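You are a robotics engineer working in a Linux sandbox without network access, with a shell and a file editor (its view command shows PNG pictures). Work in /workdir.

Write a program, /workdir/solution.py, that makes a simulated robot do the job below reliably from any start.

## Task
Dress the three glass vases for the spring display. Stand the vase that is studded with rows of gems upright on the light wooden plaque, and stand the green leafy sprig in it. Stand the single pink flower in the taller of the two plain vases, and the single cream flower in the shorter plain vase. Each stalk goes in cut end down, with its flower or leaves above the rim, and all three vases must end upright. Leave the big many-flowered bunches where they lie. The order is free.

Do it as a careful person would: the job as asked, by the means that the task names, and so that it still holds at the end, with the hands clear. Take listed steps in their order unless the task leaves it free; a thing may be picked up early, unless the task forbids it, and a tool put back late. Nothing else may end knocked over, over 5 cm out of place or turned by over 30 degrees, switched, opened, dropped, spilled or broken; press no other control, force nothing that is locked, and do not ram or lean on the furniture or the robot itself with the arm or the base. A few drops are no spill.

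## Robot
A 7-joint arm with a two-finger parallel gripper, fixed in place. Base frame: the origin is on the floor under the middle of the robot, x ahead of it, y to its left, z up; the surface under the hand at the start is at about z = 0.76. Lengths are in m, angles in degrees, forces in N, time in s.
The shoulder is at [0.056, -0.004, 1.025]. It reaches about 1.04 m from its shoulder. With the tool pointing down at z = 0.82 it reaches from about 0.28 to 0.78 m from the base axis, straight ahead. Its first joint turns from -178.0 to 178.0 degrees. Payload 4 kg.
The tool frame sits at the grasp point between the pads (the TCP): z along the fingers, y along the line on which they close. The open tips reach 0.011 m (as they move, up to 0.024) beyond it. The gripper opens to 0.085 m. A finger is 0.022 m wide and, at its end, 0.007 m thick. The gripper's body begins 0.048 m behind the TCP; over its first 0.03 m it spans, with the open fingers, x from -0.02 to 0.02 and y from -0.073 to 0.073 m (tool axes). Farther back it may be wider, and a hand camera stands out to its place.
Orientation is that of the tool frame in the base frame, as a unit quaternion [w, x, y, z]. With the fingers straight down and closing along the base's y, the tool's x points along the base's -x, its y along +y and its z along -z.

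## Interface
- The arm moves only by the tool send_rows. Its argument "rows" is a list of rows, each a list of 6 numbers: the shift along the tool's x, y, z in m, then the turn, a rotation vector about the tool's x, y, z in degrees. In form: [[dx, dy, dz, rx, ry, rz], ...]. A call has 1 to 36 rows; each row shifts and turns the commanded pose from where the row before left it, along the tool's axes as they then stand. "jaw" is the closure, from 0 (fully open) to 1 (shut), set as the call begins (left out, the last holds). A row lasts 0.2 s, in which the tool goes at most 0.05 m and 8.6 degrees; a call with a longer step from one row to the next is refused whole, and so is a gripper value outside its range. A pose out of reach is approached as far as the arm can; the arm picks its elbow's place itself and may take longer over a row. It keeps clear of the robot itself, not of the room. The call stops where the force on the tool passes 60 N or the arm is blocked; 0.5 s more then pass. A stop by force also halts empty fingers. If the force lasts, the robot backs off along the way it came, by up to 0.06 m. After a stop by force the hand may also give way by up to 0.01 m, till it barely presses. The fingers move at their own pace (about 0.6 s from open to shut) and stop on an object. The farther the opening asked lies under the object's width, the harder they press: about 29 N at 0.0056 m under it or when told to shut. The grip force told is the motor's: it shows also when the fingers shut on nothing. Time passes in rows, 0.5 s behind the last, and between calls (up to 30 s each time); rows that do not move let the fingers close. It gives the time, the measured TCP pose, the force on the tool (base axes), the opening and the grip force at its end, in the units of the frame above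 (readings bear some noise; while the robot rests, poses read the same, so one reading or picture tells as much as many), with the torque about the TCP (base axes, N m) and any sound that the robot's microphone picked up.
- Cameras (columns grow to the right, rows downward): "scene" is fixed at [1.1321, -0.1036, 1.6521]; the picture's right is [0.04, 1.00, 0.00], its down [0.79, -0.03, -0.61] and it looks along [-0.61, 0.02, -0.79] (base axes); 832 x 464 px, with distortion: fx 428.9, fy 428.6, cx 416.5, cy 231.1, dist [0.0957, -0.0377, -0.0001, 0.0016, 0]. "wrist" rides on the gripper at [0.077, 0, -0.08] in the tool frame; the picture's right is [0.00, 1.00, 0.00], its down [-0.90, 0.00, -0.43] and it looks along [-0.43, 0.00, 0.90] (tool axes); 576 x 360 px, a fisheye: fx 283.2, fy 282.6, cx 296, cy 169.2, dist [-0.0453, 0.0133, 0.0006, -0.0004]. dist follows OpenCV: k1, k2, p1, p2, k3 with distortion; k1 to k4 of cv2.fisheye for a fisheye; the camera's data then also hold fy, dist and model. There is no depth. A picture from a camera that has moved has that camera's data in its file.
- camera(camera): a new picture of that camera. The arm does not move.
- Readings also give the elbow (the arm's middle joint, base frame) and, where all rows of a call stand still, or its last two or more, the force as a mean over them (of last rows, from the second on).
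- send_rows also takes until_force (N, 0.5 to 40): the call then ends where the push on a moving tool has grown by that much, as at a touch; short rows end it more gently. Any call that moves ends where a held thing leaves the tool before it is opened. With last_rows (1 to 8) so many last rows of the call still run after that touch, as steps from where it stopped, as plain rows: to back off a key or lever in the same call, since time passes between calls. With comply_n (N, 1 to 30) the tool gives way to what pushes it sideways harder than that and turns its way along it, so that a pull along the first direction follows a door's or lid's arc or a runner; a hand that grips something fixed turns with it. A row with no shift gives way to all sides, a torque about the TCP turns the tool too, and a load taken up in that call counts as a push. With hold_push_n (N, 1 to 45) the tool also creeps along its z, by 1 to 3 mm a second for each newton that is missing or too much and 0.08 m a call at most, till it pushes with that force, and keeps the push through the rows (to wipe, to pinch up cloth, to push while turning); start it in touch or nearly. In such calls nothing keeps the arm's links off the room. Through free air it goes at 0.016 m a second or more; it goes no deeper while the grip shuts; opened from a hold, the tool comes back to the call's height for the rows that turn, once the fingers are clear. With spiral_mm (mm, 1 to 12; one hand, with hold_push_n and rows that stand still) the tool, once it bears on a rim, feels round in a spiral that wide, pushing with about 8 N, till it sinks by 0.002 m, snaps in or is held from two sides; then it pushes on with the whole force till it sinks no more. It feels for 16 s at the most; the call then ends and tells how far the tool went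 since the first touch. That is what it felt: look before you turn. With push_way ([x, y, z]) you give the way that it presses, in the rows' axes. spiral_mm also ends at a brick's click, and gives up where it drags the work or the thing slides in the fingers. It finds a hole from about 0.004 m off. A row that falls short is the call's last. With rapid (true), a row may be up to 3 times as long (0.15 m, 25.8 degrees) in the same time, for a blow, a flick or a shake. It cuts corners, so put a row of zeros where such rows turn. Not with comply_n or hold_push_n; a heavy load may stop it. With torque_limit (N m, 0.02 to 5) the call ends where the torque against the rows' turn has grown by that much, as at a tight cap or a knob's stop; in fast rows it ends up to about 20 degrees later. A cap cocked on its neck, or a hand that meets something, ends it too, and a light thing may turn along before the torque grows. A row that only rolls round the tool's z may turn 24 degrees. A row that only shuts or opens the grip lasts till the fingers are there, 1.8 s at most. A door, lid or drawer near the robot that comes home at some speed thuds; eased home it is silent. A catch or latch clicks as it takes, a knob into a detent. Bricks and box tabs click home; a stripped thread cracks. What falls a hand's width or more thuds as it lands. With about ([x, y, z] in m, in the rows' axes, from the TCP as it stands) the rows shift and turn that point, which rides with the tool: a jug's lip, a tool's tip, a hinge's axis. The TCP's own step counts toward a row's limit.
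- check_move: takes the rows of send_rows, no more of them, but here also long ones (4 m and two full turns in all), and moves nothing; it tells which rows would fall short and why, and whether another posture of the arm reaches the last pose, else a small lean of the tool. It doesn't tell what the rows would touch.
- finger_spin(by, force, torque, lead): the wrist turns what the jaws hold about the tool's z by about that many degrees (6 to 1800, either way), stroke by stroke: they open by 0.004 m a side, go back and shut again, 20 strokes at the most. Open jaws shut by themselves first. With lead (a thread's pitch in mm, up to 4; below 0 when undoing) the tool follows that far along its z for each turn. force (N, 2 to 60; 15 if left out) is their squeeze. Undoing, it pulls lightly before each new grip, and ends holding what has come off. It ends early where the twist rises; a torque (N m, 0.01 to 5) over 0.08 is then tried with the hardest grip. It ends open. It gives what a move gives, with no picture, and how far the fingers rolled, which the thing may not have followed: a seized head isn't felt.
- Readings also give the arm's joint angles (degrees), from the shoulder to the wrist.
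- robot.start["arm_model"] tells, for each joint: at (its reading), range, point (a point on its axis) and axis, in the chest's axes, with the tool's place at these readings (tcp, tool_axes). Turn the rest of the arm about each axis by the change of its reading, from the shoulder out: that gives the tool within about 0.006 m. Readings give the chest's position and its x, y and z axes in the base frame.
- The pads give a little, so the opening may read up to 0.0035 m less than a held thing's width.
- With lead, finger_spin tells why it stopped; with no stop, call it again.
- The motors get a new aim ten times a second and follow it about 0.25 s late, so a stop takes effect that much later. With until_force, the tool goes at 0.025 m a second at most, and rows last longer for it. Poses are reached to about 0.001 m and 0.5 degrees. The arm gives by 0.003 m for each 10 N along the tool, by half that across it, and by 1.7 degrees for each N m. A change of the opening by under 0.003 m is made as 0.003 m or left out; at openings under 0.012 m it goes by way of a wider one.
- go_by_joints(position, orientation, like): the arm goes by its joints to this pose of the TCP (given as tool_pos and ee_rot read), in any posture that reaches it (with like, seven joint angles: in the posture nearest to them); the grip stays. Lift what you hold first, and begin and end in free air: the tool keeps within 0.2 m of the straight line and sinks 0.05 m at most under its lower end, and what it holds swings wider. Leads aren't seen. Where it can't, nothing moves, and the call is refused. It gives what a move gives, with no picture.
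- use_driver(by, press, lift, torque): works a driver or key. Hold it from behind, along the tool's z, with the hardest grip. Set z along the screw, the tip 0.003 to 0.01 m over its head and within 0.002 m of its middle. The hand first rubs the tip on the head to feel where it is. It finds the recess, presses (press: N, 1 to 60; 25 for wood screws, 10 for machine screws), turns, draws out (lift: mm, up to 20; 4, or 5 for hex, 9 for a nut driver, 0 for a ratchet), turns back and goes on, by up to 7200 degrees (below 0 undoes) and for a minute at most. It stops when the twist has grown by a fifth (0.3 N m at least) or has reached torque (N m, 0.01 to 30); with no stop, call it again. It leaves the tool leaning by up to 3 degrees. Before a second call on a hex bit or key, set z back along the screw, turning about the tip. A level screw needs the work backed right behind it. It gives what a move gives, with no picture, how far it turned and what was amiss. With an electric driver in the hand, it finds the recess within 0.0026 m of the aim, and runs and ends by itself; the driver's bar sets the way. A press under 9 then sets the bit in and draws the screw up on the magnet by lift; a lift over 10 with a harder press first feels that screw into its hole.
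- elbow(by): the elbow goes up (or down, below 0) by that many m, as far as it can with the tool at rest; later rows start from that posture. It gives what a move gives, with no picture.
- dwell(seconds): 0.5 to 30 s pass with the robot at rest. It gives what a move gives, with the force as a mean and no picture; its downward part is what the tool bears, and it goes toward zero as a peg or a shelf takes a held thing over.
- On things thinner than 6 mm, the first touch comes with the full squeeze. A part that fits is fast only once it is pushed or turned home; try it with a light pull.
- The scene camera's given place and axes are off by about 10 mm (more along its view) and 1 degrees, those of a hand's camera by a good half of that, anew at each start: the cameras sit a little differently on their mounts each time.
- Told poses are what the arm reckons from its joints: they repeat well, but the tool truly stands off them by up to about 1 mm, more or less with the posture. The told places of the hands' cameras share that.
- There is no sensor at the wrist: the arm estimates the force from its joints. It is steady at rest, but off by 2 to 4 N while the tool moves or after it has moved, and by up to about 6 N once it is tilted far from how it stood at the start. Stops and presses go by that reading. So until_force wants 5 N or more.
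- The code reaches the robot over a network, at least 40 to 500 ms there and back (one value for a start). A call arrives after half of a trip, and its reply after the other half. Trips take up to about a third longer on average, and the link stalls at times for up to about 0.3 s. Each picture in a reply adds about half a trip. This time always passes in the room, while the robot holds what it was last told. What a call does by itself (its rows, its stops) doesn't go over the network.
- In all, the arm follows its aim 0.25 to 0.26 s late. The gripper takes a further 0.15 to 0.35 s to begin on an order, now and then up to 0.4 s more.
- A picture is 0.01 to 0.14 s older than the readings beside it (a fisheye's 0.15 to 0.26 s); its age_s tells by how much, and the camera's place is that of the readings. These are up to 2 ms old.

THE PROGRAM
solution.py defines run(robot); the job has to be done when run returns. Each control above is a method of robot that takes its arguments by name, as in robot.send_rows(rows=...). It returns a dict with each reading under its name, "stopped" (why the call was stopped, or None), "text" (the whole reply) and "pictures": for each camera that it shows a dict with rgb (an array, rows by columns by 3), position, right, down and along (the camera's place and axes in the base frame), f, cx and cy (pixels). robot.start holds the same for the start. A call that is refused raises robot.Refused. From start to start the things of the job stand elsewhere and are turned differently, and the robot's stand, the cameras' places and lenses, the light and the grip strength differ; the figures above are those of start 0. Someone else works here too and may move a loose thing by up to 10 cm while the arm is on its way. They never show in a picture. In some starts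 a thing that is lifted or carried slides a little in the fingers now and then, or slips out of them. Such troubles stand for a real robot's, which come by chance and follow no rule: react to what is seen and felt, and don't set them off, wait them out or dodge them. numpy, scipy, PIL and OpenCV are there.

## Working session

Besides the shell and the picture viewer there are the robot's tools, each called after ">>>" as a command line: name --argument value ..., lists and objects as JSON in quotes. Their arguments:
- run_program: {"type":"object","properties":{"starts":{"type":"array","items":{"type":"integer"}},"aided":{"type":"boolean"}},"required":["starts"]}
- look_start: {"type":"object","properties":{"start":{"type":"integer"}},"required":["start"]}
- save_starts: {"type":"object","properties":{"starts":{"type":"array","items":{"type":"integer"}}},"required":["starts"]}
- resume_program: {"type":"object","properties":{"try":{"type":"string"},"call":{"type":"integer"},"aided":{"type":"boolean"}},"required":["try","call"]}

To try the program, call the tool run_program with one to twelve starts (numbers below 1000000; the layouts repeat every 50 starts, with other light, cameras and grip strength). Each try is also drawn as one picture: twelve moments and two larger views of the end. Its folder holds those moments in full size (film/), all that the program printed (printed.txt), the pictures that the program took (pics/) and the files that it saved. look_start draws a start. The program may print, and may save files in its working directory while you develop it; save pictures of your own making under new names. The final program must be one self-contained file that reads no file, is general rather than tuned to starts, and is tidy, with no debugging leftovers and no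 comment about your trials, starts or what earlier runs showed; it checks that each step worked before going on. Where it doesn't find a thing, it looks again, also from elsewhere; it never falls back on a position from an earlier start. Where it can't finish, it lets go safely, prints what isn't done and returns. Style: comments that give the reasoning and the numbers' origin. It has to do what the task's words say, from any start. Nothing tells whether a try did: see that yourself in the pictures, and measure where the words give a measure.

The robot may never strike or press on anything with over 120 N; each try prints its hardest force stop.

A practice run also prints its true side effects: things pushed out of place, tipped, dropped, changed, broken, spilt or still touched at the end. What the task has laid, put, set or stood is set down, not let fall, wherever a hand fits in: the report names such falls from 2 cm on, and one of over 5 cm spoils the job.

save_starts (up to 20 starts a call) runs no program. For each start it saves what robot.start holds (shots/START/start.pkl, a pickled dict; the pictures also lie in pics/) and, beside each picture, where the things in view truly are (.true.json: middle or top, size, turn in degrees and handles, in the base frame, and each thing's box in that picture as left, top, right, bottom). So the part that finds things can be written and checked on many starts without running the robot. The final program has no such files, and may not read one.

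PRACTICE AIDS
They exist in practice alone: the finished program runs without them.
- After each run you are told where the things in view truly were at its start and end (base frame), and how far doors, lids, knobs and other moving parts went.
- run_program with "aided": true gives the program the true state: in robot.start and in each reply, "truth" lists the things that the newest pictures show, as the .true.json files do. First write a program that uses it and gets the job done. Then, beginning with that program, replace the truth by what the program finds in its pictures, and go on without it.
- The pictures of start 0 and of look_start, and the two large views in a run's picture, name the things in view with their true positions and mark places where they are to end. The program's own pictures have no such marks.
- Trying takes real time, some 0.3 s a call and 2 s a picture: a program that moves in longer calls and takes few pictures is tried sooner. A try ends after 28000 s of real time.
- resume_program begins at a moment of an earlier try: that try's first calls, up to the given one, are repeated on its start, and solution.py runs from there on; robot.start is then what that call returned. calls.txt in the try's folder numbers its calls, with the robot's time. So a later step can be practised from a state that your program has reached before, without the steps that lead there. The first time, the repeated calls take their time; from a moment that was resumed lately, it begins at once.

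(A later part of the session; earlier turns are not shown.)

>>> run_program --starts '[4,9,10,21,12,14,16,33]' --aided true

```text
start 4: the program ran to its end; ended at 937 s after 487 calls; force stops 0; side effects: none; picture: runs/010_start4/film.png
truly, at the start (base frame, m): jewelled vase middle [0.206, 0.346, 0.852], turned 81.0 degrees; wooden plaque middle [0.508, 0.247, 0.767], turned 111.0 degrees; magnolia stem middle [0.17, 0.584, 0.781], turned 133.0 degrees; short vase top [0.433, 0.719, 0.777], turned 80.0 degrees; magnolia stem middle [0.642, 0.143, 0.787], turned -118.0 degrees; tall vase top [0.634, 0.575, 0.777], turned -149.0 degrees; green sprig middle [0.544, -0.05, 0.781], turned -45.0 degrees; gem vase top [0.209, 0.347, 0.776], turned 81.0 degrees
truly, at the end (base frame, m): jewelled vase middle [0.506, 0.244, 0.866], turned 85.0 degrees; wooden plaque middle [0.508, 0.248, 0.767], turned 111.0 degrees; magnolia stem middle [0.441, 0.746, 0.929], turned 129.0 degrees; magnolia stem middle [0.629, 0.589, 0.934], turned -88.0 degrees; green sprig middle [0.496, 0.284, 0.946], turned -114.0 degrees; table tripod middle [0.587, 0.353, 0.827], turned 53.0 degrees; tripod leg middle [0.615, 0.286, 0.786], turned to -0.0 degrees (shut 0.0, open 62.0); tripod leg middle [0.631, 0.41, 0.786], turned to -0.0 degrees (shut 0.0, open 62.0); tripod leg middle [0.516, 0.362, 0.786], turned to -0.0 degrees (shut 0.0, open 62.0); tall vase middle [0.634, 0.575, 0.873], turned -149.0 degrees; rhinestone pack middle [0.881, 0.203, 0.762], turned -56.0 degrees
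truly, parts that move: tripod leg turns from 0 (shut) to 62 (open) degrees: -0 at the start, -0 to -0 on the way, -0 at the end; tripod leg turns from 0 (shut) to 62 (open) degrees: -0 at the start, -0 to -0 on the way, -0 at the end; tripod leg turns from 0 (shut) to 62 (open) degrees: -0 at the start, -0 to -0 on the way, -0 at the end; tripod leg turns from 0 (shut) to 62 (open) degrees: -0 at the start, -0 to -0 on the way, -0 at the end; loaded glue stick slides from 0 (shut) to 95 (open) mm: 0 at the start, 0 to 0 on the way, 0 at the end; outlet switch turns from -12 (shut) to 12 (open) degrees: 12 at the start, 12 to 12 on the way, 12 at the end; glue gun trigger turns from 0 (shut) to 20 (open) degrees: -0 at the start, -0 to -0 on the way, -0 at the end

start 9: the program ran to its end; ended at 511 s after 297 calls; force stops 0; side effects: none; picture: runs/010_start9/film.png
truly, at the start (base frame, m): jewelled vase middle [0.334, 0.352, 0.852], turned 137.0 degrees; wooden plaque middle [0.394, 0.179, 0.767], turned -177.0 degrees; magnolia stem middle [0.205, 0.548, 0.781], turned 134.0 degrees; short vase top [0.49, 0.689, 0.777], turned -22.0 degrees; magnolia stem middle [0.677, 0.108, 0.787], turned -118.0 degrees; tall vase top [0.516, 0.497, 0.777], turned 16.0 degrees; green sprig middle [0.58, -0.085, 0.781], turned -45.0 degrees; tripod leg middle [0.551, 0.327, 0.786], turned to -0.0 degrees (shut 0.0, open 62.0); table tripod middle [0.622, 0.318, 0.827], turned 53.0 degrees; tripod leg middle [0.65, 0.251, 0.786], turned to -0.0 degrees (shut 0.0, open 62.0); tall vase middle [0.516, 0.497, 0.873], turned 16.0 degrees; tripod leg middle [0.666, 0.375, 0.786], turned to -0.0 degrees (shut 0.0, open 62.0)
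truly, at the end (base frame, m): jewelled vase middle [0.391, 0.177, 0.866], turned 131.0 degrees; wooden plaque middle [0.394, 0.179, 0.767], turned -177.0 degrees; magnolia stem middle [0.51, 0.709, 0.928], turned 100.0 degrees; magnolia stem middle [0.531, 0.496, 0.934], turned 169.0 degrees; green sprig middle [0.397, 0.225, 0.944], turned -52.0 degrees; table tripod middle [0.622, 0.318, 0.827], turned 53.0 degrees; tripod leg middle [0.551, 0.327, 0.786], turned to -0.0 degrees (shut 0.0, open 62.0); tripod leg middle [0.65, 0.251, 0.786], turned to -0.0 degrees (shut 0.0, open 62.0); tall vase middle [0.516, 0.497, 0.873], turned 16.0 degrees; tripod leg middle [0.666, 0.375, 0.786], turned to -0.0 degrees (shut 0.0, open 62.0)
truly, parts that move: tripod leg turns from 0 (shut) to 62 (open) degrees: -0 at the start, -0 to -0 on the way, -0 at the end; tripod leg turns from 0 (shut) to 62 (open) degrees: -0 at the start, -0 to -0 on the way, -0 at the end; tripod leg turns from 0 (shut) to 62 (open) degrees: -0 at the start, -0 to -0 on the way, -0 at the end; tripod leg turns from 0 (shut) to 62 (open) degrees: -0 at the start, -0 to -0 on the way, -0 at the end; loaded glue stick slides from 0 (shut) to 95 (open) mm: 0 at the start, 0 to 0 on the way, 0 at the end; tripod leg turns from 0 (shut) to 62 (open) degrees: -0 at the start, -0 to -0 on the way, -0 at the end; wire stand turns from 0 (shut) to 100 (open) degrees: -0 at the start, -0 to -0 on the way, -0 at the end

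start 10: the program ran to its end; ended at 470 s after 268 calls; force stops 0; side effects: none; picture: runs/010_start10/film.png
truly, at the start (base frame, m): jewelled vase middle [0.273, 0.276, 0.852], turned -131.0 degrees; wooden plaque middle [0.535, 0.211, 0.767], turned 6.0 degrees; magnolia stem middle [0.276, 0.548, 0.781], turned 133.0 degrees; short vase top [0.572, 0.698, 0.777], turned -91.0 degrees; magnolia stem middle [0.748, 0.108, 0.787], turned -118.0 degrees; green sprig middle [0.651, -0.085, 0.781], turned -45.0 degrees; gem vase top [0.27, 0.276, 0.776], turned -131.0 degrees; tall vase middle [0.639, 0.409, 0.873], turned -54.0 degrees; tripod leg middle [0.622, 0.327, 0.786], turned to -0.0 degrees (shut 0.0, open 62.0); table tripod middle [0.693, 0.317, 0.827], turned 53.0 degrees; tripod leg middle [0.721, 0.251, 0.786], turned to -0.0 degrees (shut 0.0, open 62.0); tripod leg middle [0.737, 0.374, 0.786], turned to -0.0 degrees (shut 0.0, open 62.0)
truly, at the end (base frame, m): jewelled vase middle [0.534, 0.213, 0.866], turned -132.0 degrees; wooden plaque middle [0.535, 0.211, 0.767], turned 6.0 degrees; magnolia stem middle [0.585, 0.723, 0.929], turned 110.0 degrees; magnolia stem middle [0.653, 0.404, 0.934], turned 149.0 degrees; green sprig middle [0.519, 0.262, 0.94], turned -96.0 degrees; table tripod middle [0.693, 0.317, 0.827], turned 53.0 degrees; tall vase middle [0.639, 0.409, 0.873], turned -54.0 degrees; tripod leg middle [0.721, 0.251, 0.786], turned to -0.0 degrees (shut 0.0, open 62.0); tripod leg middle [0.622, 0.327, 0.786], turned to -0.0 degrees (shut 0.0, open 62.0)
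truly, parts that move: tripod leg turns from 0 (shut) to 62 (open) degrees: -0 at the start, -0 to -0 on the way, -0 at the end; tripod leg turns from 0 (shut) to 62 (open) degrees: -0 at the start, -0 to -0 on the way, -0 at the end; tripod leg turns from 0 (shut) to 62 (open) degrees: -0 at the start, -0 to -0 on the way, -0 at the end; tripod leg turns from 0 (shut) to 62 (open) degrees: -0 at the start, -0 to -0 on the way, -0 at the end; loaded glue stick slides from 0 (shut) to 95 (open) mm: 0 at the start, 0 to 0 on the way, 0 at the end; wire stand turns from 0 (shut) to 100 (open) degrees: -0 at the start, -0 to -0 on the way, -0 at the end

start 21: the program ran to its end; ended at 501 s after 273 calls; force stops 0; side effects: none; picture: runs/010_start21/film.png
truly, at the start (base frame, m): jewelled vase middle [0.366, 0.257, 0.852], turned -63.0 degrees; wooden plaque middle [0.484, 0.142, 0.767], turned 10.0 degrees; magnolia stem middle [0.276, 0.549, 0.781], turned 134.0 degrees; short vase top [0.568, 0.714, 0.777], turned -109.0 degrees; magnolia stem middle [0.748, 0.108, 0.787], turned -118.0 degrees; tall vase top [0.608, 0.538, 0.777], turned 155.0 degrees; green sprig middle [0.805, -0.186, 0.781], turned -69.0 degrees; gem vase top [0.365, 0.255, 0.776], turned -63.0 degrees; tripod leg middle [0.622, 0.327, 0.786], turned to -0.0 degrees (shut 0.0, open 62.0); table tripod middle [0.693, 0.318, 0.827], turned 53.0 degrees; tall vase middle [0.608, 0.538, 0.873], turned 155.0 degrees; tripod leg middle [0.721, 0.251, 0.786], turned to -0.0 degrees (shut 0.0, open 62.0); tripod leg middle [0.737, 0.375, 0.786], turned to -0.0 degrees (shut 0.0, open 62.0)
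truly, at the end (base frame, m): jewelled vase middle [0.48, 0.143, 0.866], turned -64.0 degrees; wooden plaque middle [0.484, 0.142, 0.767], turned 10.0 degrees; magnolia stem middle [0.588, 0.735, 0.928], turned 92.0 degrees; magnolia stem middle [0.618, 0.548, 0.934], turned -148.0 degrees; green sprig middle [0.507, 0.109, 0.944], turned 95.0 degrees; gem vase top [0.479, 0.14, 0.79], turned -64.0 degrees; table tripod middle [0.693, 0.318, 0.827], turned 53.0 degrees; tripod leg middle [0.622, 0.327, 0.786], turned to -0.0 degrees (shut 0.0, open 62.0); tall vase middle [0.608, 0.538, 0.873], turned 155.0 degrees; tripod leg middle [0.737, 0.375, 0.786], turned to -0.0 degrees (shut 0.0, open 62.0); tripod leg middle [0.721, 0.251, 0.786], turned to -0.0 degrees (shut 0.0, open 62.0); medium vase middle [0.568, 0.714, 0.856], turned -109.0 degrees
truly, parts that move: tripod leg turns from 0 (shut) to 62 (open) degrees: -0 at the start, -0 to -0 on the way, -0 at the end; tripod leg turns from 0 (shut) to 62 (open) degrees: -0 at the start, -0 to -0 on the way, -0 at the end; tripod leg turns from 0 (shut) to 62 (open) degrees: -0 at the start, -0 to -0 on the way, -0 at the end; tripod leg turns from 0 (shut) to 62 (open) degrees: -0 at the start, -0 to -0 on the way, -0 at the end; loaded glue stick slides from 0 (shut) to 95 (open) mm: 0 at the start, 0 to 0 on the way, 0 at the end; wire stand turns from 0 (shut) to 100 (open) degrees: -0 at the start, -0 to -0 on the way, -0 at the end; glue gun trigger turns from 0 (shut) to 20 (open) degrees: -0 at the start, -0 to -0 on the way, -0 at the end

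start 12: the program ran to its end; ended at 562 s after 280 calls; force stops 0; side effects: none; picture: runs/010_start12/film.png
truly, at the start (base frame, m): jewelled vase middle [0.211, 0.301, 0.852], turned 159.0 degrees; wooden plaque middle [0.521, 0.219, 0.767], turned 178.0 degrees; magnolia stem middle [0.205, 0.548, 0.781], turned 133.0 degrees; short vase top [0.715, 0.552, 0.777], turned -76.0 degrees; magnolia stem middle [0.677, 0.108, 0.787], turned -118.0 degrees; tall vase top [0.523, 0.663, 0.777], turned -75.0 degrees; green sprig middle [0.58, -0.085, 0.781], turned -45.0 degrees; gem vase top [0.21, 0.303, 0.776], turned 159.0 degrees; tripod leg middle [0.551, 0.327, 0.786], turned to -0.0 degrees (shut 0.0, open 62.0); table tripod middle [0.622, 0.318, 0.827], turned 53.0 degrees; tripod leg middle [0.65, 0.251, 0.786], turned to -0.0 degrees (shut 0.0, open 62.0); tripod leg middle [0.666, 0.375, 0.786], turned to -0.0 degrees (shut 0.0, open 62.0); tall vase middle [0.523, 0.663, 0.873], turned -75.0 degrees
truly, at the end (base frame, m): jewelled vase middle [0.517, 0.218, 0.866], turned 155.0 degrees; wooden plaque middle [0.521, 0.219, 0.767], turned 178.0 degrees; magnolia stem middle [0.734, 0.573, 0.929], turned 95.0 degrees; magnolia stem middle [0.52, 0.68, 0.934], turned -108.0 degrees; green sprig middle [0.504, 0.257, 0.946], turned -114.0 degrees; tall vase middle [0.523, 0.663, 0.873], turned -75.0 degrees; medium vase middle [0.715, 0.552, 0.856], turned -76.0 degrees; table tripod middle [0.622, 0.318, 0.827], turned 53.0 degrees; tripod leg middle [0.666, 0.375, 0.786], turned to -0.0 degrees (shut 0.0, open 62.0); tripod leg middle [0.551, 0.327, 0.786], turned to -0.0 degrees (shut 0.0, open 62.0); poster board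 middle [0.734, 0.589, 0.76], turned -45.0 degrees; loaded glue stick middle [0.737, 0.858, 0.967], slid to 0.0 (shut 0.0, open 0.095); glue gun middle [0.684, 0.837, 0.834], turned 21.0 degrees; drip dish middle [0.619, 0.803, 0.771], turned -49.0 degrees
truly, parts that move: tripod leg turns from 0 (shut) to 62 (open) degrees: -0 at the start, -0 to -0 on the way, -0 at the end; tripod leg turns from 0 (shut) to 62 (open) degrees: -0 at the start, -0 to -0 on the way, -0 at the end; tripod leg turns from 0 (shut) to 62 (open) degrees: -0 at the start, -0 to -0 on the way, -0 at the end; tripod leg turns from 0 (shut) to 62 (open) degrees: -0 at the start, -0 to -0 on the way, -0 at the end; loaded glue stick slides from 0 (shut) to 95 (open) mm: 0 at the start, 0 to 0 on the way, 0 at the end; glue gun trigger turns from 0 (shut) to 20 (open) degrees: -0 at the start, -0 to -0 on the way, -0 at the end; wire stand turns from 0 (shut) to 100 (open) degrees: -0 at the start, -0 to -0 on the way, -0 at the end

start 14: the program ran to its end; ended at 1036 s after 507 calls; force stops 0; side effects: tall vase tipped; tall vase was pushed out of place; picture: runs/010_start14/film.png
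truly, at the start (base frame, m): jewelled vase middle [0.389, 0.091, 0.852], turned -14.0 degrees; wooden plaque middle [0.42, -0.099, 0.767], turned 83.0 degrees; magnolia stem middle [0.483, 0.243, 0.781], turned 88.0 degrees; magnolia stem middle [0.505, -0.403, 0.787], turned -163.0 degrees; tall vase top [0.821, -0.15, 0.777], turned 31.0 degrees; green sprig middle [0.3, -0.47, 0.781], turned -90.0 degrees; medium vase middle [0.74, 0.139, 0.856], turned -46.0 degrees; polishing cloth middle [0.628, 0.383, 0.761], its own corners [[0.521, 0.48, 0.761], [0.529, 0.282, 0.761], [0.728, 0.29, 0.761], [0.72, 0.487, 0.761]], 100% lying open
truly, at the end (base frame, m): jewelled vase middle [0.418, -0.097, 0.866], turned -15.0 degrees; wooden plaque middle [0.42, -0.099, 0.767], turned 83.0 degrees; magnolia stem middle [0.764, 0.125, 0.929], turned 21.0 degrees; magnolia stem middle [0.46, -0.393, 0.785], turned 102.0 degrees; tall vase top [0.768, -0.119, 0.803], turned 56.0 degrees; green sprig middle [0.418, -0.062, 0.946], turned -127.0 degrees; table tripod middle [0.614, -0.216, 0.827], turned 8.0 degrees; tripod leg middle [0.686, -0.206, 0.786], turned to -0.0 degrees (shut 0.0, open 62.0); tripod leg middle [0.587, -0.282, 0.786], turned to -0.0 degrees (shut 0.0, open 62.0); tripod leg middle [0.571, -0.159, 0.786], turned to -0.0 degrees (shut 0.0, open 62.0); tall vase middle [0.688, -0.066, 0.802], turned 56.0 degrees; rhinestone pack middle [0.717, -0.53, 0.762], turned -101.0 degrees; poster board middle [0.886, -0.103, 0.76], turned -90.0 degrees; narrow marbled block middle [0.963, -0.215, 0.771], turned -88.0 degrees
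truly, parts that move: tripod leg turns from 0 (shut) to 62 (open) degrees: -0 at the start, -0 to -0 on the way, -0 at the end; tripod leg turns from 0 (shut) to 62 (open) degrees: -0 at the start, -0 to -0 on the way, -0 at the end; tripod leg turns from 0 (shut) to 62 (open) degrees: -0 at the start, -0 to -0 on the way, -0 at the end; loaded glue stick slides from 0 (shut) to 95 (open) mm: 0 at the start, 0 to 0 on the way, 0 at the end; tripod leg turns from 0 (shut) to 62 (open) degrees: -0 at the start, -0 to -0 on the way, -0 at the end; glue gun trigger turns from 0 (shut) to 20 (open) degrees: -0 at the start, -0 to -0 on the way, -0 at the end; wire stand turns from 0 (shut) to 100 (open) degrees: -0 at the start, -0 to -0 on the way, -0 at the end; outlet switch turns from -12 (shut) to 12 (open) degrees: 12 at the start, 12 to 12 on the way, 12 at the end
Not done: the pink flower does not stand in the tall vase.

start 16: the program ran to its end; ended at 546 s after 282 calls; force stops 0; side effects: none; picture: runs/010_start16/film.png
truly, at the start (base frame, m): jewelled vase middle [0.45, 0.033, 0.852], turned -108.0 degrees; wooden plaque middle [0.447, -0.184, 0.767], turned -18.0 degrees; magnolia stem middle [0.433, 0.243, 0.781], turned 88.0 degrees; short vase top [0.781, -0.113, 0.777], turned 174.0 degrees; magnolia stem middle [0.455, -0.403, 0.787], turned -163.0 degrees; green sprig middle [0.25, -0.47, 0.781], turned -90.0 degrees; gem vase top [0.448, 0.032, 0.776], turned -108.0 degrees; tripod leg middle [0.537, -0.282, 0.786], turned to -0.0 degrees (shut 0.0, open 62.0); table tripod middle [0.564, -0.216, 0.827], turned 8.0 degrees; tripod leg middle [0.521, -0.159, 0.786], turned to -0.0 degrees (shut 0.0, open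 62.0); tripod leg middle [0.636, -0.206, 0.786], turned to -0.0 degrees (shut 0.0, open 62.0)
truly, at the end (base frame, m): jewelled vase middle [0.449, -0.188, 0.866], turned -108.0 degrees; wooden plaque middle [0.447, -0.184, 0.767], turned -18.0 degrees; magnolia stem middle [0.791, -0.14, 0.928], turned -25.0 degrees; short vase top [0.781, -0.113, 0.777], turned 174.0 degrees; magnolia stem middle [0.913, -0.055, 0.934], turned 167.0 degrees; green sprig middle [0.484, -0.175, 0.947], turned -109.0 degrees; gem vase top [0.446, -0.189, 0.79], turned -108.0 degrees; table tripod middle [0.564, -0.216, 0.827], turned 7.0 degrees; medium vase middle [0.781, -0.113, 0.856], turned 174.0 degrees; tripod leg middle [0.636, -0.206, 0.786], turned to -0.0 degrees (shut 0.0, open 62.0); tripod leg middle [0.537, -0.282, 0.786], turned to -0.0 degrees (shut 0.0, open 62.0); tripod leg middle [0.521, -0.159, 0.786], turned to -0.0 degrees (shut 0.0, open 62.0); tall vase middle [0.898, -0.054, 0.873], turned 100.0 degrees; poster board middle [0.836, -0.103, 0.76], turned -90.0 degrees; narrow marbled block middle [0.913, -0.215, 0.771], turned -88.0 degrees
truly, parts that move: tripod leg turns from 0 (shut) to 62 (open) degrees: -0 at the start, -0 to -0 on the way, -0 at the end; tripod leg turns from 0 (shut) to 62 (open) degrees: -0 at the start, -0 to -0 on the way, -0 at the end; tripod leg turns from 0 (shut) to 62 (open) degrees: -0 at the start, -0 to -0 on the way, -0 at the end; loaded glue stick slides from 0 (shut) to 95 (open) mm: 0 at the start, 0 to 0 on the way, 0 at the end; tripod leg turns from 0 (shut) to 62 (open) degrees: -0 at the start, -0 to -0 on the way, -0 at the end; glue gun trigger turns from 0 (shut) to 20 (open) degrees: -0 at the start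, -0 to -0 on the way, -0 at the end; outlet switch turns from -12 (shut) to 12 (open) degrees: 12 at the start, 12 to 12 on the way, 12 at the end; wire stand turns from 0 (shut) to 100 (open) degrees: -0 at the start, -0 to -0 on the way, -0 at the end

start 33: the program ran to its end; ended at 774 s after 430 calls; force stops 0; side effects: magnolia stem was dropped, not set down; picture: runs/010_start33/film.png
truly, at the start (base frame, m): jewelled vase middle [0.304, 0.264, 0.852], turned -17.0 degrees; wooden plaque middle [0.369, 0.056, 0.767], turned -149.0 degrees; magnolia stem middle [0.483, 0.493, 0.781], turned 88.0 degrees; magnolia stem middle [0.505, -0.153, 0.787], turned -163.0 degrees; green sprig middle [0.3, -0.22, 0.781], turned -90.0 degrees; gem vase top [0.305, 0.262, 0.776], turned -17.0 degrees; table tripod middle [0.614, 0.034, 0.827], turned 8.0 degrees; tripod leg middle [0.571, 0.091, 0.786], turned to -0.0 degrees (shut 0.0, open 62.0); tripod leg middle [0.587, -0.032, 0.786], turned to -0.0 degrees (shut 0.0, open 62.0); medium vase middle [0.678, 0.148, 0.856], turned 154.0 degrees; tripod leg middle [0.686, 0.044, 0.786], turned to -0.0 degrees (shut 0.0, open 62.0); tall vase middle [0.859, 0.175, 0.873], turned -157.0 degrees
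truly, at the end (base frame, m): jewelled vase middle [0.365, 0.055, 0.866], turned -19.0 degrees; wooden plaque middle [0.369, 0.056, 0.767], turned -149.0 degrees; magnolia stem middle [0.678, 0.176, 0.928], turned 142.0 degrees; magnolia stem middle [0.565, 0.395, 0.779], turned -133.0 degrees; green sprig middle [0.358, 0.099, 0.942], turned -110.0 degrees; gem vase top [0.366, 0.053, 0.79], turned -19.0 degrees; table tripod middle [0.614, 0.034, 0.827], turned 8.0 degrees; medium vase middle [0.678, 0.148, 0.856], turned 154.0 degrees; tripod leg middle [0.686, 0.044, 0.786], turned to -0.0 degrees (shut 0.0, open 62.0); tall vase middle [0.859, 0.175, 0.873], turned -157.0 degrees; tripod leg middle [0.587, -0.032, 0.786], turned to -0.0 degrees (shut 0.0, open 62.0); tripod leg middle [0.571, 0.091, 0.786], turned to -0.0 degrees (shut 0.0, open 62.0)
truly, parts that move: tripod leg turns from 0 (shut) to 62 (open) degrees: -0 at the start, -0 to -0 on the way, -0 at the end; tripod leg turns from 0 (shut) to 62 (open) degrees: -0 at the start, -0 to -0 on the way, -0 at the end; tripod leg turns from 0 (shut) to 62 (open) degrees: -0 at the start, -0 to -0 on the way, -0 at the end; tripod leg turns from 0 (shut) to 62 (open) degrees: -0 at the start, -0 to -0 on the way, -0 at the end; loaded glue stick slides from 0 (shut) to 95 (open) mm: 0 at the start, 0 to 0 on the way, 0 at the end; glue gun trigger turns from 0 (shut) to 20 (open) degrees: -0 at the start, -0 to -0 on the way, -0 at the end; outlet switch turns from -12 (shut) to 12 (open) degrees: 12 at the start, 12 to 12 on the way, 12 at the end; wire stand turns from 0 (shut) to 100 (open) degrees: -0 at the start, -0 to -0 on the way, -0 at the end
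Not done: the pink flower does not stand in the tall vase.
```

```bash
cd /workdir; ls; ls runs; wc -l parts/*; cat parts/60_job.py
```

```text
build.sh
dev_survey.py
dev_tail.py
dv.py
lib.py
mm.py
mont.py
notes.txt
parts
pics
runs
shots
solution.py
start0
t1.py
t10.py
t11.py
t12.py
t2.py
t3.py
t4.py
t5.py
t6.py
t7.py
t8.py
t9.py
tab.py
v
003_start0
004_start0
005_start2
006_start0
006_start10
006_start11
006_start14
006_start21
006_start24
006_start3
006_start30
006_start33
006_start4
006_start8
007_start0
008_start0
008_start21
008_start22
008_start3
009_start1
009_start10
009_start21
009_start24
009_start4
009_start5
009_start8
009_start9
010_start10
010_start12
010_start14
010_start16
010_start21
010_start33
010_start4
010_start9
   23 parts/00_head.py
   38 parts/10_geom.py
  160 parts/20_cam.py
  111 parts/30_vases.py
   55 parts/32_plaque.py
  189 parts/34_stems.py
   47 parts/40_kin.py
   56 parts/45_body.py
  156 parts/50_arm.py
  440 parts/60_job.py
 1275 total
# ---------------------------------------------------------------- the job

HOME_OF = {"pink flower": "tall vase", "cream flower": "short vase", "sprig": "gem vase"}


class Job:
    def __init__(self, robot):
        self.arm = Arm(robot)
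        self.scene = View(robot.start["pictures"]["scene"], self.arm.mounts["scene"])
        # The scene camera is aimed at the work, so its axis tells on which side that lies.
        self.centre = 0.55 * heading(bearing(self.scene.hit(np.array([[0.0, 0.0, 1.0]]), TABLE)[0]))
        self.vases, self.stems = {}, {}
        self.plaque, self.gem_side, self.pink_level = None, 0.0, 0.0
        self.surveys = 0
        self.held = None            # points of the stalk in the hand, tool axes
        self.picked_at = None       # the poses by which it was picked up

    # -- looking

    def posts(self, but=None):
        """The vases, and the heads that lean out of them, as upright cylinders to keep clear of."""
        posts = []
        for name, vase in self.vases.items():
            if name != but:
                posts.append((*vase.rim[:2], 0.045, vase.rim[2] + 0.004))
            if vase.leaning is not None:
                posts.append((*(vase.rim + HEAD_OUT * heading(vase.leaning))[:2], 0.06, vase.floor + 0.335))
        return posts

    def rise(self, z=TABLE + 0.32):
        """Straight up into free air; far out the arm has to come in as it rises."""
        arm = self.arm
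        if arm.p[2] < z - 0.01:
            wrist = arm.p - 0.31 * arm.R[:, 2] - arm.kin.points[1]
            far = np.hypot(*wrist[:2]) - np.sqrt(max(0.71**2 - (wrist[2] + z - arm.p[2])**2, 0.01))
            arm.line(at_height(arm.p, z) - max(far, 0) * heading(bearing(wrist)))

    def look_round(self, target, bearings, out, up):
        """Wrist pictures of the target from about these bearings, `out` away and `up` above it.
        Where the arm can't get there, the view from the opposite side does nearly as well."""
        arm, views = self.arm, []
        floor = CLUTTER + 0.03 if self.vases else TABLE + 0.27      # over the vases while they are not known
        for side in bearings:
            for swings in ((0, -15, 15), (180, 165, 195), (-35, 35, 145, 215)):
                options = [option for swing in swings for far in (1, 1.3)
                           for option in arm.eye_options(target, far * (out * heading(side + swing) + up * UP))]
                choices = arm.choose(options, self.posts(), floor, 0.03)
                if choices:
                    arm.travel(choices, self.posts())
                    views.append(arm.view("wrist"))
                    break
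        return views

    def look_at_vase(self, rim, sides):
        """Pictures of a vase from these bearings, counted from the robot's side of it."""
        return self.look_round(at_height(rim, TABLE + 0.1), [bearing(-rim) + side for side in sides], 0.24, 0.29)

    def survey(self):
        """Pictures of the whole work from two arcs, other ones each time. The hand is turned
        differently at each stop, which lets calibrate() tell the camera's shift from its tilt."""
        arm, shift = self.arm, (0, -12, 12)[self.surveys % 3]
        self.surveys += 1
        self.rise(TABLE + 0.42)
        views = [arm.view("scene")]
        for swing, radius, height, lean, twist in (
                (-50, 0.50, 0.42, 30, -20), (-25, 0.47, 0.45, 25, 30), (0, 0.50, 0.42, 35, -30), (25, 0.47, 0.45, 25, 30),
                (50, 0.50, 0.42, 30, -20), (40, 0.72, 0.46, 35, 15), (20, 0.76, 0.46, 40, -20), (0, 0.78, 0.48, 35, 20),
                (-20, 0.76, 0.46, 40, -20), (-42, 0.72, 0.44, 30, 15)):
            way = min(bearing(self.centre) + swing + shift, 85)       # farther left is the mast
            pose = (at_height(radius * heading(way), TABLE + height), hand_axes(way + twist, lean))
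            choices = arm.choose([(0.0, [pose])], self.posts(), CLUTTER)
            if choices:
                arm.travel(choices, self.posts())
                views.append(arm.view("wrist"))
        return views + [arm.view("scene")]

    def find_things(self):
        """Calibrate the cameras, and find the plaque, the three stems and the three vases."""
        views = self.survey()
        agree = calibrate(views, self.centre)
        self.plaque, _, fit = find_plaque(views, self.centre, 0.45)
        stems = [stem for stem in find_stems(views, self.centre, 0.65) if np.hypot(*stem.stalk[-1, :2]) < 0.97]
        note("found", agree, np.round(self.plaque, 3), round(fit, 2), [(s.leafy, s.length, round(s.score, 2), round(s.pink, 2)) for s in stems], views=views)
        sprigs = [stem for stem in stems if stem.leafy]
        flowers = sorted([stem for stem in stems if not stem.leafy][:2], key=lambda stem: stem.pink)
        if fit < 0.35 or not sprigs or len(flowers) < 2:
            raise Setback("the plaque or a stem was not found")
        # The colour cast changes, so the pinker of the two is the pink one.
        self.stems = {"sprig": sprigs[0], "cream flower": flowers[0], "pink flower": flowers[1]}
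        self.pink_level = (flowers[0].pink + flowers[1].pink) / 2
        self.name_vases(views)

    def name_vases(self, views):
        """Find the three vases, look at each from the side, and tell them apart."""
        found = []
        for guess in find_vases(views, self.centre, 0.55, TABLE + np.arange(0.17, 0.245, 0.008), 6):
            if len(found) == 3:
                break
            if np.hypot(*guess.rim[:2]) > 1.1:
                continue
            close = self.look_at_vase(guess.rim, (-60, 0, 60))
            if len(close) > 1:
                vase = fit_rim(close, guess.rim, 0.008)
                gems = gem_rows(close, vase)
                note("vase", np.round(vase.rim, 4), round(guess.score, 2), round(vase.score, 2), len(close), np.round(gems, 3).tolist(), views=close, rim=vase.rim)
                if vase.score > 0.35:
                    found.append((vase, *gems))
        if len(found) < 3:
            raise Setback("not all three vases were found")
        found.sort(key=lambda entry: -entry[1])
        short, tall = sorted((entry[0] for entry in found[1:]), key=lambda vase: vase.rim[2])
        if found[0][1] < 1.3 * found[1][1] or tall.rim[2] - short.rim[2] < 0.015:
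            raise Setback("the vases could not be told apart")
        self.vases, self.gem_side = {"gem vase": found[0][0], "short vase": short, "tall vase": tall}, found[0][2]

    def spot_vase(self, name, views):
        """The vase where these pictures show it within 0.13 m of its last place, or None.
        Rims score 0.4 to 0.7, the table's pattern less; a flower may hide part of a rim."""
        vase = self.vases[name]
        others = [other.rim for other in self.vases.values() if other is not vase]
        seen = []
        for base in (TABLE, TABLE + PLAQUE[2])[:1 + (name == "gem vase")]:
            for found in find_vases(views, vase.rim, 0.13, [vase.rim[2] - vase.base + base], 3):
                if found.score > (0.24 if gap(found.rim, vase.rim) < 0.012 else 0.38) and all(gap(found.rim, o) > 0.05 for o in others):
                    seen.append(Vase(found.rim, found.score, base, vase.leaning))
        seen.sort(key=lambda found: -found.score)
        note("spot", name, [(np.round(v.rim - vase.rim, 3).tolist(), round(v.score, 2)) for v in seen[:2]], views=views, rim=vase.rim)
        return seen[0] if seen else None

    def check_vase(self, name):
        """Look at a vase from two sides: take its place anew, and see whether a stem stands in it."""
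        for sides in ((-55, 55), (-90, 0, 90)):
            views = self.look_at_vase(self.vases[name].rim, sides) + [self.arm.view("scene")]
            vase = self.spot_vase(name, views) if len(views) > 2 else None
            if vase:
                score, leaning = stalk_in(views[:-1], vase)
                vase.leaning = leaning if score > 0.42 else None
                self.vases[name] = vase
                if name == "gem vase":
                    self.spot_plaque(views)
                return vase
        raise Setback(f"the {name} is not to be seen upright")

    def spot_plaque(self, views):
        plaque, _, fit = find_plaque(views, self.plaque, 0.15)
        note("plaque", np.round(plaque, 3), round(fit, 2))
        if fit > 0.35:
            self.plaque = plaque

    def refind_stem(self, kind):
        """Look at a stem from both sides and take its place anew; if it is gone, search the table."""
        def pick_from(stems):
            return [stem for stem in stems if np.hypot(*stem.stalk[-1, :2]) < 0.97 and kind == (
                "sprig" if stem.leafy else "pink flower" if stem.pink > self.pink_level else "cream flower")]

        for searched in (False, True):
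            middle, way = self.stems[kind].at(0.15)
            views = self.look_round(middle, [bearing(way) + side for side in (100, 260)], 0.11, 0.32)
            found = pick_from(find_stems(views + [self.arm.view("scene")], middle, 0.2))
            note("located", kind, [(np.round(s.stalk[[0, -1]], 3).tolist(), s.length, round(s.score, 2), round(s.pink, 2)) for s in found], views=views)
            if found:
                moved, self.stems[kind] = gap(found[0].at(0.15)[0], middle), found[0]
                if moved < 0.04:
                    return found[0]
            elif not searched:
                views = self.survey()
                found = pick_from(find_stems(views, self.centre, 0.65))
                note("searched", kind, [(np.round(s.stalk[[0, -1]], 3).tolist(), s.length, round(s.score, 2), round(s.pink, 2)) for s in found], views=views)
                if not found:
                    break
                self.stems[kind] = found[0]
        raise Setback(f"the {kind} was not found")

    # -- the gem vase

    def on_plaque(self):
        """The foot (0.076 across) is wholly on the plaque (0.1 wide) within 0.012 of its middle."""
        vase = self.vases["gem vase"]
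        return vase.base > TABLE and gap(vase.rim, self.plaque) < 0.012

    def move_gem_vase(self):
        """Pinch the wall at the rim (the vase is wider than the gripper opens), carry it low, set it down."""
        arm, name = self.arm, "gem vase"
        vase = self.check_vase(name)
        if self.on_plaque():
            return
        carried = vase.rim[2] - vase.base + TABLE + PLAQUE[2] + 0.026       # room to slide in the fingers
        options = []
        for side in np.arange(0, 360, 15.0):
            if abs((side - self.gem_side + 180) % 360 - 180) > 85:
                wall, onto = RIM_RADIUS * heading(side) - 0.008 * UP, at_height(self.plaque, carried)
                options += [(0.0, [(p + wall, hand_axes(facing)) for p in (vase.rim + 0.12 * UP, vase.rim, onto, onto + 0.1 * UP)])
                            for facing in (side + 90, side - 90)]
        arm.jaw(0.036)
        poses = arm.travel(arm.choose(options, self.posts(name), TABLE + 0.1), self.posts())
        R, wall = poses[1][1], poses[1][0] - vase.rim
        for height, speed in ((0.045, 0.15), (0.0, 0.03)):
            seen = self.spot_vase(name, arm.views())
            if not seen or gap(seen.rim, vase.rim) > 0.009:
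                raise Setback("the gem vase is no longer where it was")
            arm.glide(vase.rim + wall + height * UP, R, speed, until_force=10)
        arm.jaw(0.012)
        arm.jaw(0.0)
        note("pinched", arm.width, arm.force)
        if not 0.002 < arm.width < 0.012:
            raise Setback("the fingers did not get the vase's wall")
        arm.holding = name
        try:
            arm.glide(at_height(arm.p, carried + wall[2]), R, 0.04)
            note("lifted", arm.width, arm.force, views=arm.views())
            for _ in range(3):
                arm.glide(at_height(self.plaque + wall, arm.p[2]), R, 0.08)
                self.spot_plaque(arm.views())
                if gap(self.plaque + wall, arm.p) < 0.006:
                    break
            self.set_vase_down()
        finally:
            vase.rim = at_height(arm.p - wall, vase.rim[2])
        self.check_vase(name)
        if not self.on_plaque():
            raise Setback("the gem vase does not stand on the middle of the plaque")

    def set_vase_down(self):
        arm = self.arm
        stopped = arm.line(arm.p - 0.05 * UP, speed=0.007, until_force=7)
        note("down", bool(stopped), arm.p[2] - self.vases["gem vase"].rim[2], arm.force)
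        arm.release(0.03)
        arm.glide(arm.p + 0.12 * UP, speed=0.1)

    # -- the stems

    def hold(self, held):
        """Record the stalk's place in the hand, and wrap it and its head or leaves in balls."""
        head = held[-1] + (0.06 if self.arm.holding == "sprig" else 0.03) * unit(held[-1] - held[-10])
        self.held = held
        self.arm.load = np.vstack([np.column_stack([held[::15], np.full(len(held[::15]), 0.008)]), [*head, 0.06]])

    def pick_stem(self, kind):
        arm = self.arm
        arm.jaw(0.085)
        stem = self.refind_stem(kind)
        grip, way = stem.at(stem.length - (0.02 if stem.leafy else 0.038))
        options = []
        for lean, roll in itertools.product((-25, -15, -10, -5, 0, 5, 10, 15, 20, 25), (0, -10, 10, -20, 20, -30, 30)):
            if lean < 0 and not stem.leafy:
                continue
            R = turn(way, roll) @ hand_axes(bearing(way), lean)
            p = grip - 0.005 * R[:, 2]
            lowest = min((p + R @ [x, y, 0.024])[2] for x in (-0.011, 0.011) for y in (-0.015, 0.015))
            p = p - R[:, 2] * max(TABLE + 0.002 - lowest, 0) / -R[2, 2]
            hover = p + 0.13 * UP - max(np.hypot(*p[:2]) - 0.72, 0) * 0.5 * heading(bearing(p))
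            options.append((abs(lean) / 15 + abs(roll) / 10, [(hover, R), (p - 0.045 * R[:, 2], R), (p, R)]))
        poses = arm.travel(arm.choose(options, self.posts(), TABLE - 0.02), self.posts())
        for pose in poses[1:]:
            view = arm.view("wrist")
            if not stalk_shows(view, stem):
                raise Setback(f"the {kind} is no longer where it was")
            if pose is poses[1]:
                arm.glide(*pose, jaw=0.55)
            else:
                arm.glide(*pose, 0.03, until_force=12)
        arm.jaw(0.0)
        note("gripped", arm.width, arm.force, np.round(arm.q), np.round((grip - arm.p) @ arm.R, 4), np.round(way @ arm.R, 2), views=arm.views())
        if not 0.002 < arm.width < 0.011:
            raise Setback("the fingers did not get the stalk")
        # The pads centre the stalk and turn it into their plane.
        held = (stem.stalk - grip) @ arm.R @ turn(UP, np.degrees(np.arctan2(*(way @ arm.R)[1::-1])))
        held += (grip - arm.p) @ arm.R * [1, 0, 1]
        arm.holding, self.picked_at = kind, poses
        self.hold(held)
        arm.glide(*poses[1], 0.06)
        arm.glide(*poses[0], 0.1)
        note("lifted", arm.width, views=arm.views(), held=held)
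        self.rise()

    def ways_in(self, name):
        """Options for standing the held stem in a vase. Their poses: shown to the scene camera,
        cut end over the mouth, dipped into it, righted, at home, and the hand drawn back."""
        vase, held = self.vases[name], self.held
        tip, chord = held[0], unit(held[np.abs(held[:, 0]).argmin()] - held[0])
        own = np.column_stack([chord, unit(np.cross(UP, chord)), np.cross(chord, unit(np.cross(UP, chord)))])
        options = []
        for facing, (foot, rest) in itertools.product(np.arange(0, 360, 15.0), ((0.008, 0.014), (0.017, 0.025))):
            # It is set leaning away from the hand, so that it settles on the rim out of the fingers.
            ahead = heading(facing)
            stands = unit((vase.rim[2] - vase.floor) * UP + (foot + rest) * ahead)
            side = unit(np.cross(ahead, stands))
            R = np.column_stack([stands, side, np.cross(stands, side)]) @ own.T
            home = at_height(vase.rim, vase.floor) - foot * ahead - R @ tip
            back = home + HAND_BACK @ R.T - vase.rim
            short = (0.006 - back[np.hypot(back[:, 0], back[:, 1]) < 0.048, 2]).max(initial=0.0)
            if short > 0.012:       # the hand would meet the rim with the cut end that far off the floor
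                continue
            home = home + short * UP
            # Its head must not come to hang over another vase, or against another head.
            room = min(gap(vase.rim + HEAD_OUT * ahead, post) for post in self.posts(name))
            for roll, nearer in itertools.product((0, -20, 20, -38, 38), (0.0, 0.15)):
                # Rolled aside, the stalk shows to a camera overhead; else nearer the middle of its picture.
                tilted = turn(ahead, roll) @ R
                over = vase.rim + 0.04 * UP - tilted @ tip
                shown = over + nearer * (unit(self.centre - at_height(vase.rim, 0)) + 0.2 * UP)
                sideways = abs(unit(shown + tilted @ tip - self.scene.place) @ tilted[:, 1])
                if sideways > 0.35:
                    cost = max(0.17 - room, 0) * 60 + short * 150 + foot * 20 + abs(roll) / 80 + nearer * 20 + max(0.6 - sideways, 0) * 5
                    options.append((cost, [(shown, tilted), (over, tilted), (over - 0.055 * UP, tilted),
                                           (vase.rim - 0.03 * UP - R @ tip, R), (home, R), (home - 0.09 * ahead + 0.02 * UP, R)]))
        return options

    def show_stem(self, name):
        """Bring the held stem to where the scene camera sees its stalk; returns the poses from there on."""
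        arm, load = self.arm, self.arm.load

        def shows(choice):
            (p, R), balls = choice[0][0], body_balls(arm.kin, choice[1], load[-1:])
            return in_sight(self.scene, p + self.held[:80:4] @ R.T, balls[0][0], balls[1]).mean() > 0.75

        arm.load = load[-1:]        # the stalk is meant to come near the vase
        choices = arm.choose(self.ways_in(name), self.posts(name), CLUTTER)
        arm.load = load
        choices = list(itertools.islice(filter(shows, choices), 8))
        if not choices:
            self.lay_stem_back()
            raise Setback(f"no way into the {name} with this grip")
        return arm.travel(choices, self.posts())

    def swivel(self):
        """Measure the held stalk anew; returns how far its cut end has moved (None if it can't
        be made out), and the picture."""
        view = self.arm.view("scene")
        held, score = refit_held(view, self.arm.p, self.arm.R, self.held)
        moved = float(np.linalg.norm(held[0] - self.held[0]))
        note("swivel", round(score, 2), np.round(held[0] - self.held[0], 3), np.round(self.arm.q), views=[view], held=self.held)
        if score < 0.25:
            return None, view
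        self.hold(held)
        return moved, view

    def stand_stem(self, kind):
        arm, name = self.arm, HOME_OF[kind]
        vase = self.check_vase(name)
        if arm.holding != kind:
            if vase.leaning is not None:
                return
            self.pick_stem(kind)
        vase.leaning = None
        for _ in range(5):
            _, over, dipped, righted, (home, R), (away, _) = self.show_stem(name)
            moved, view = self.swivel()
            if moved is None:
                raise Setback(f"the {kind} does not show in the hand")
            if moved < 0.007:
                break
        else:
            raise Setback(f"the {kind} keeps sliding in the fingers")
        seen, share = fit_rim([view], vase.rim, 0), rim_support(view, vase.rim[None])[1][0]
        note("rim", np.round(seen.rim - vase.rim, 3), round(seen.score, 2), round(share, 2))
        if share > 0.6 and (seen.score < 0.25 or gap(seen.rim, vase.rim) > 0.009):
            raise Setback(f"the {name} is no longer where it was")
        arm.glide(*over, 0.08)
        arm.glide(*dipped, 0.025, until_force=7)
        if (self.swivel()[0] or 0) > 0.014:
            raise Setback(f"the {kind} slid in the fingers at the vase's mouth")
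        arm.glide(*righted, 0.06)
        arm.glide(home + 0.02 * UP, R, 0.025, until_force=8)
        stopped = arm.line(home - 0.003 * UP, R, 0.007, until_force=6)
        note("home", bool(stopped), np.round(arm.p - home, 4), arm.force, views=arm.views())
        arm.release(0.05)
        vase.leaning = bearing(home - away)
        arm.glide(away, R, 0.06)
        arm.line(away - 0.05 * heading(vase.leaning) + 0.16 * UP, R)
        if self.check_vase(name).leaning is None:
            raise Setback(f"the {kind} does not stand in the {name}")

    def lay_stem_back(self):
        arm, poses = self.arm, self.picked_at
        self.rise()
        arm.travel(arm.choose([(0.0, poses[:1])], self.posts(), TABLE), self.posts())
        arm.glide(*poses[1], 0.1)
        arm.line(*poses[2], 0.025, until_force=8)
        arm.release(0.04)
        arm.glide(*poses[1])

    # -- the whole

    def let_go(self):
        """Put down whatever is held, and get the hand clear."""
        if self.arm.holding == "gem vase":
            self.set_vase_down()
        elif self.arm.holding:
            self.lay_stem_back()
        self.get_clear()

    def get_clear(self):
        arm = self.arm
        if arm.holding == "gem vase":
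            self.set_vase_down()
        elif not arm.holding and arm.width < 0.025:
            arm.jaw(0.03)
        self.rise()

    def attempt(self, step, *arguments, tries=5):
        """Run a step till it works, getting clear before each new try."""
        for n in range(tries):
            try:
                if n:
                    self.get_clear()
                step(*arguments)
                return True
            except (Setback, self.arm.robot.Refused) as why:
                note("SETBACK", why, views=[self.arm.view("scene")])
        return False

    def empty(self):
        """The stems that do not stand in their vases, those for the farthest vase first."""
        return sorted((kind for kind, name in HOME_OF.items() if self.vases[name].leaning is None),
                      key=lambda kind: -np.hypot(*self.vases[HOME_OF[kind]].rim[:2]))

    def run(self):
        if not self.attempt(self.find_things, tries=3):
            print("Nothing is done: the things were not all found.")
            return
        for _ in range(2):
            if not self.on_plaque() and not self.attempt(self.move_gem_vase):
                self.attempt(self.let_go, tries=2)
            for kind in self.empty():
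                if not self.attempt(self.stand_stem, kind):
                    self.attempt(self.let_go, tries=2)
            for name in list(self.vases):       # later steps may have undone earlier ones
                self.attempt(self.check_vase, name, tries=2)
            if self.on_plaque() and not self.empty():
                break
        self.attempt(self.get_clear, tries=1)
        if not self.on_plaque():
            print("Not done: the gem vase is not on the plaque.")
        for kind in self.empty():
            print(f"Not done: the {kind} does not stand in the {HOME_OF[kind]}.")


def run(robot):
    Job(robot).run()
```

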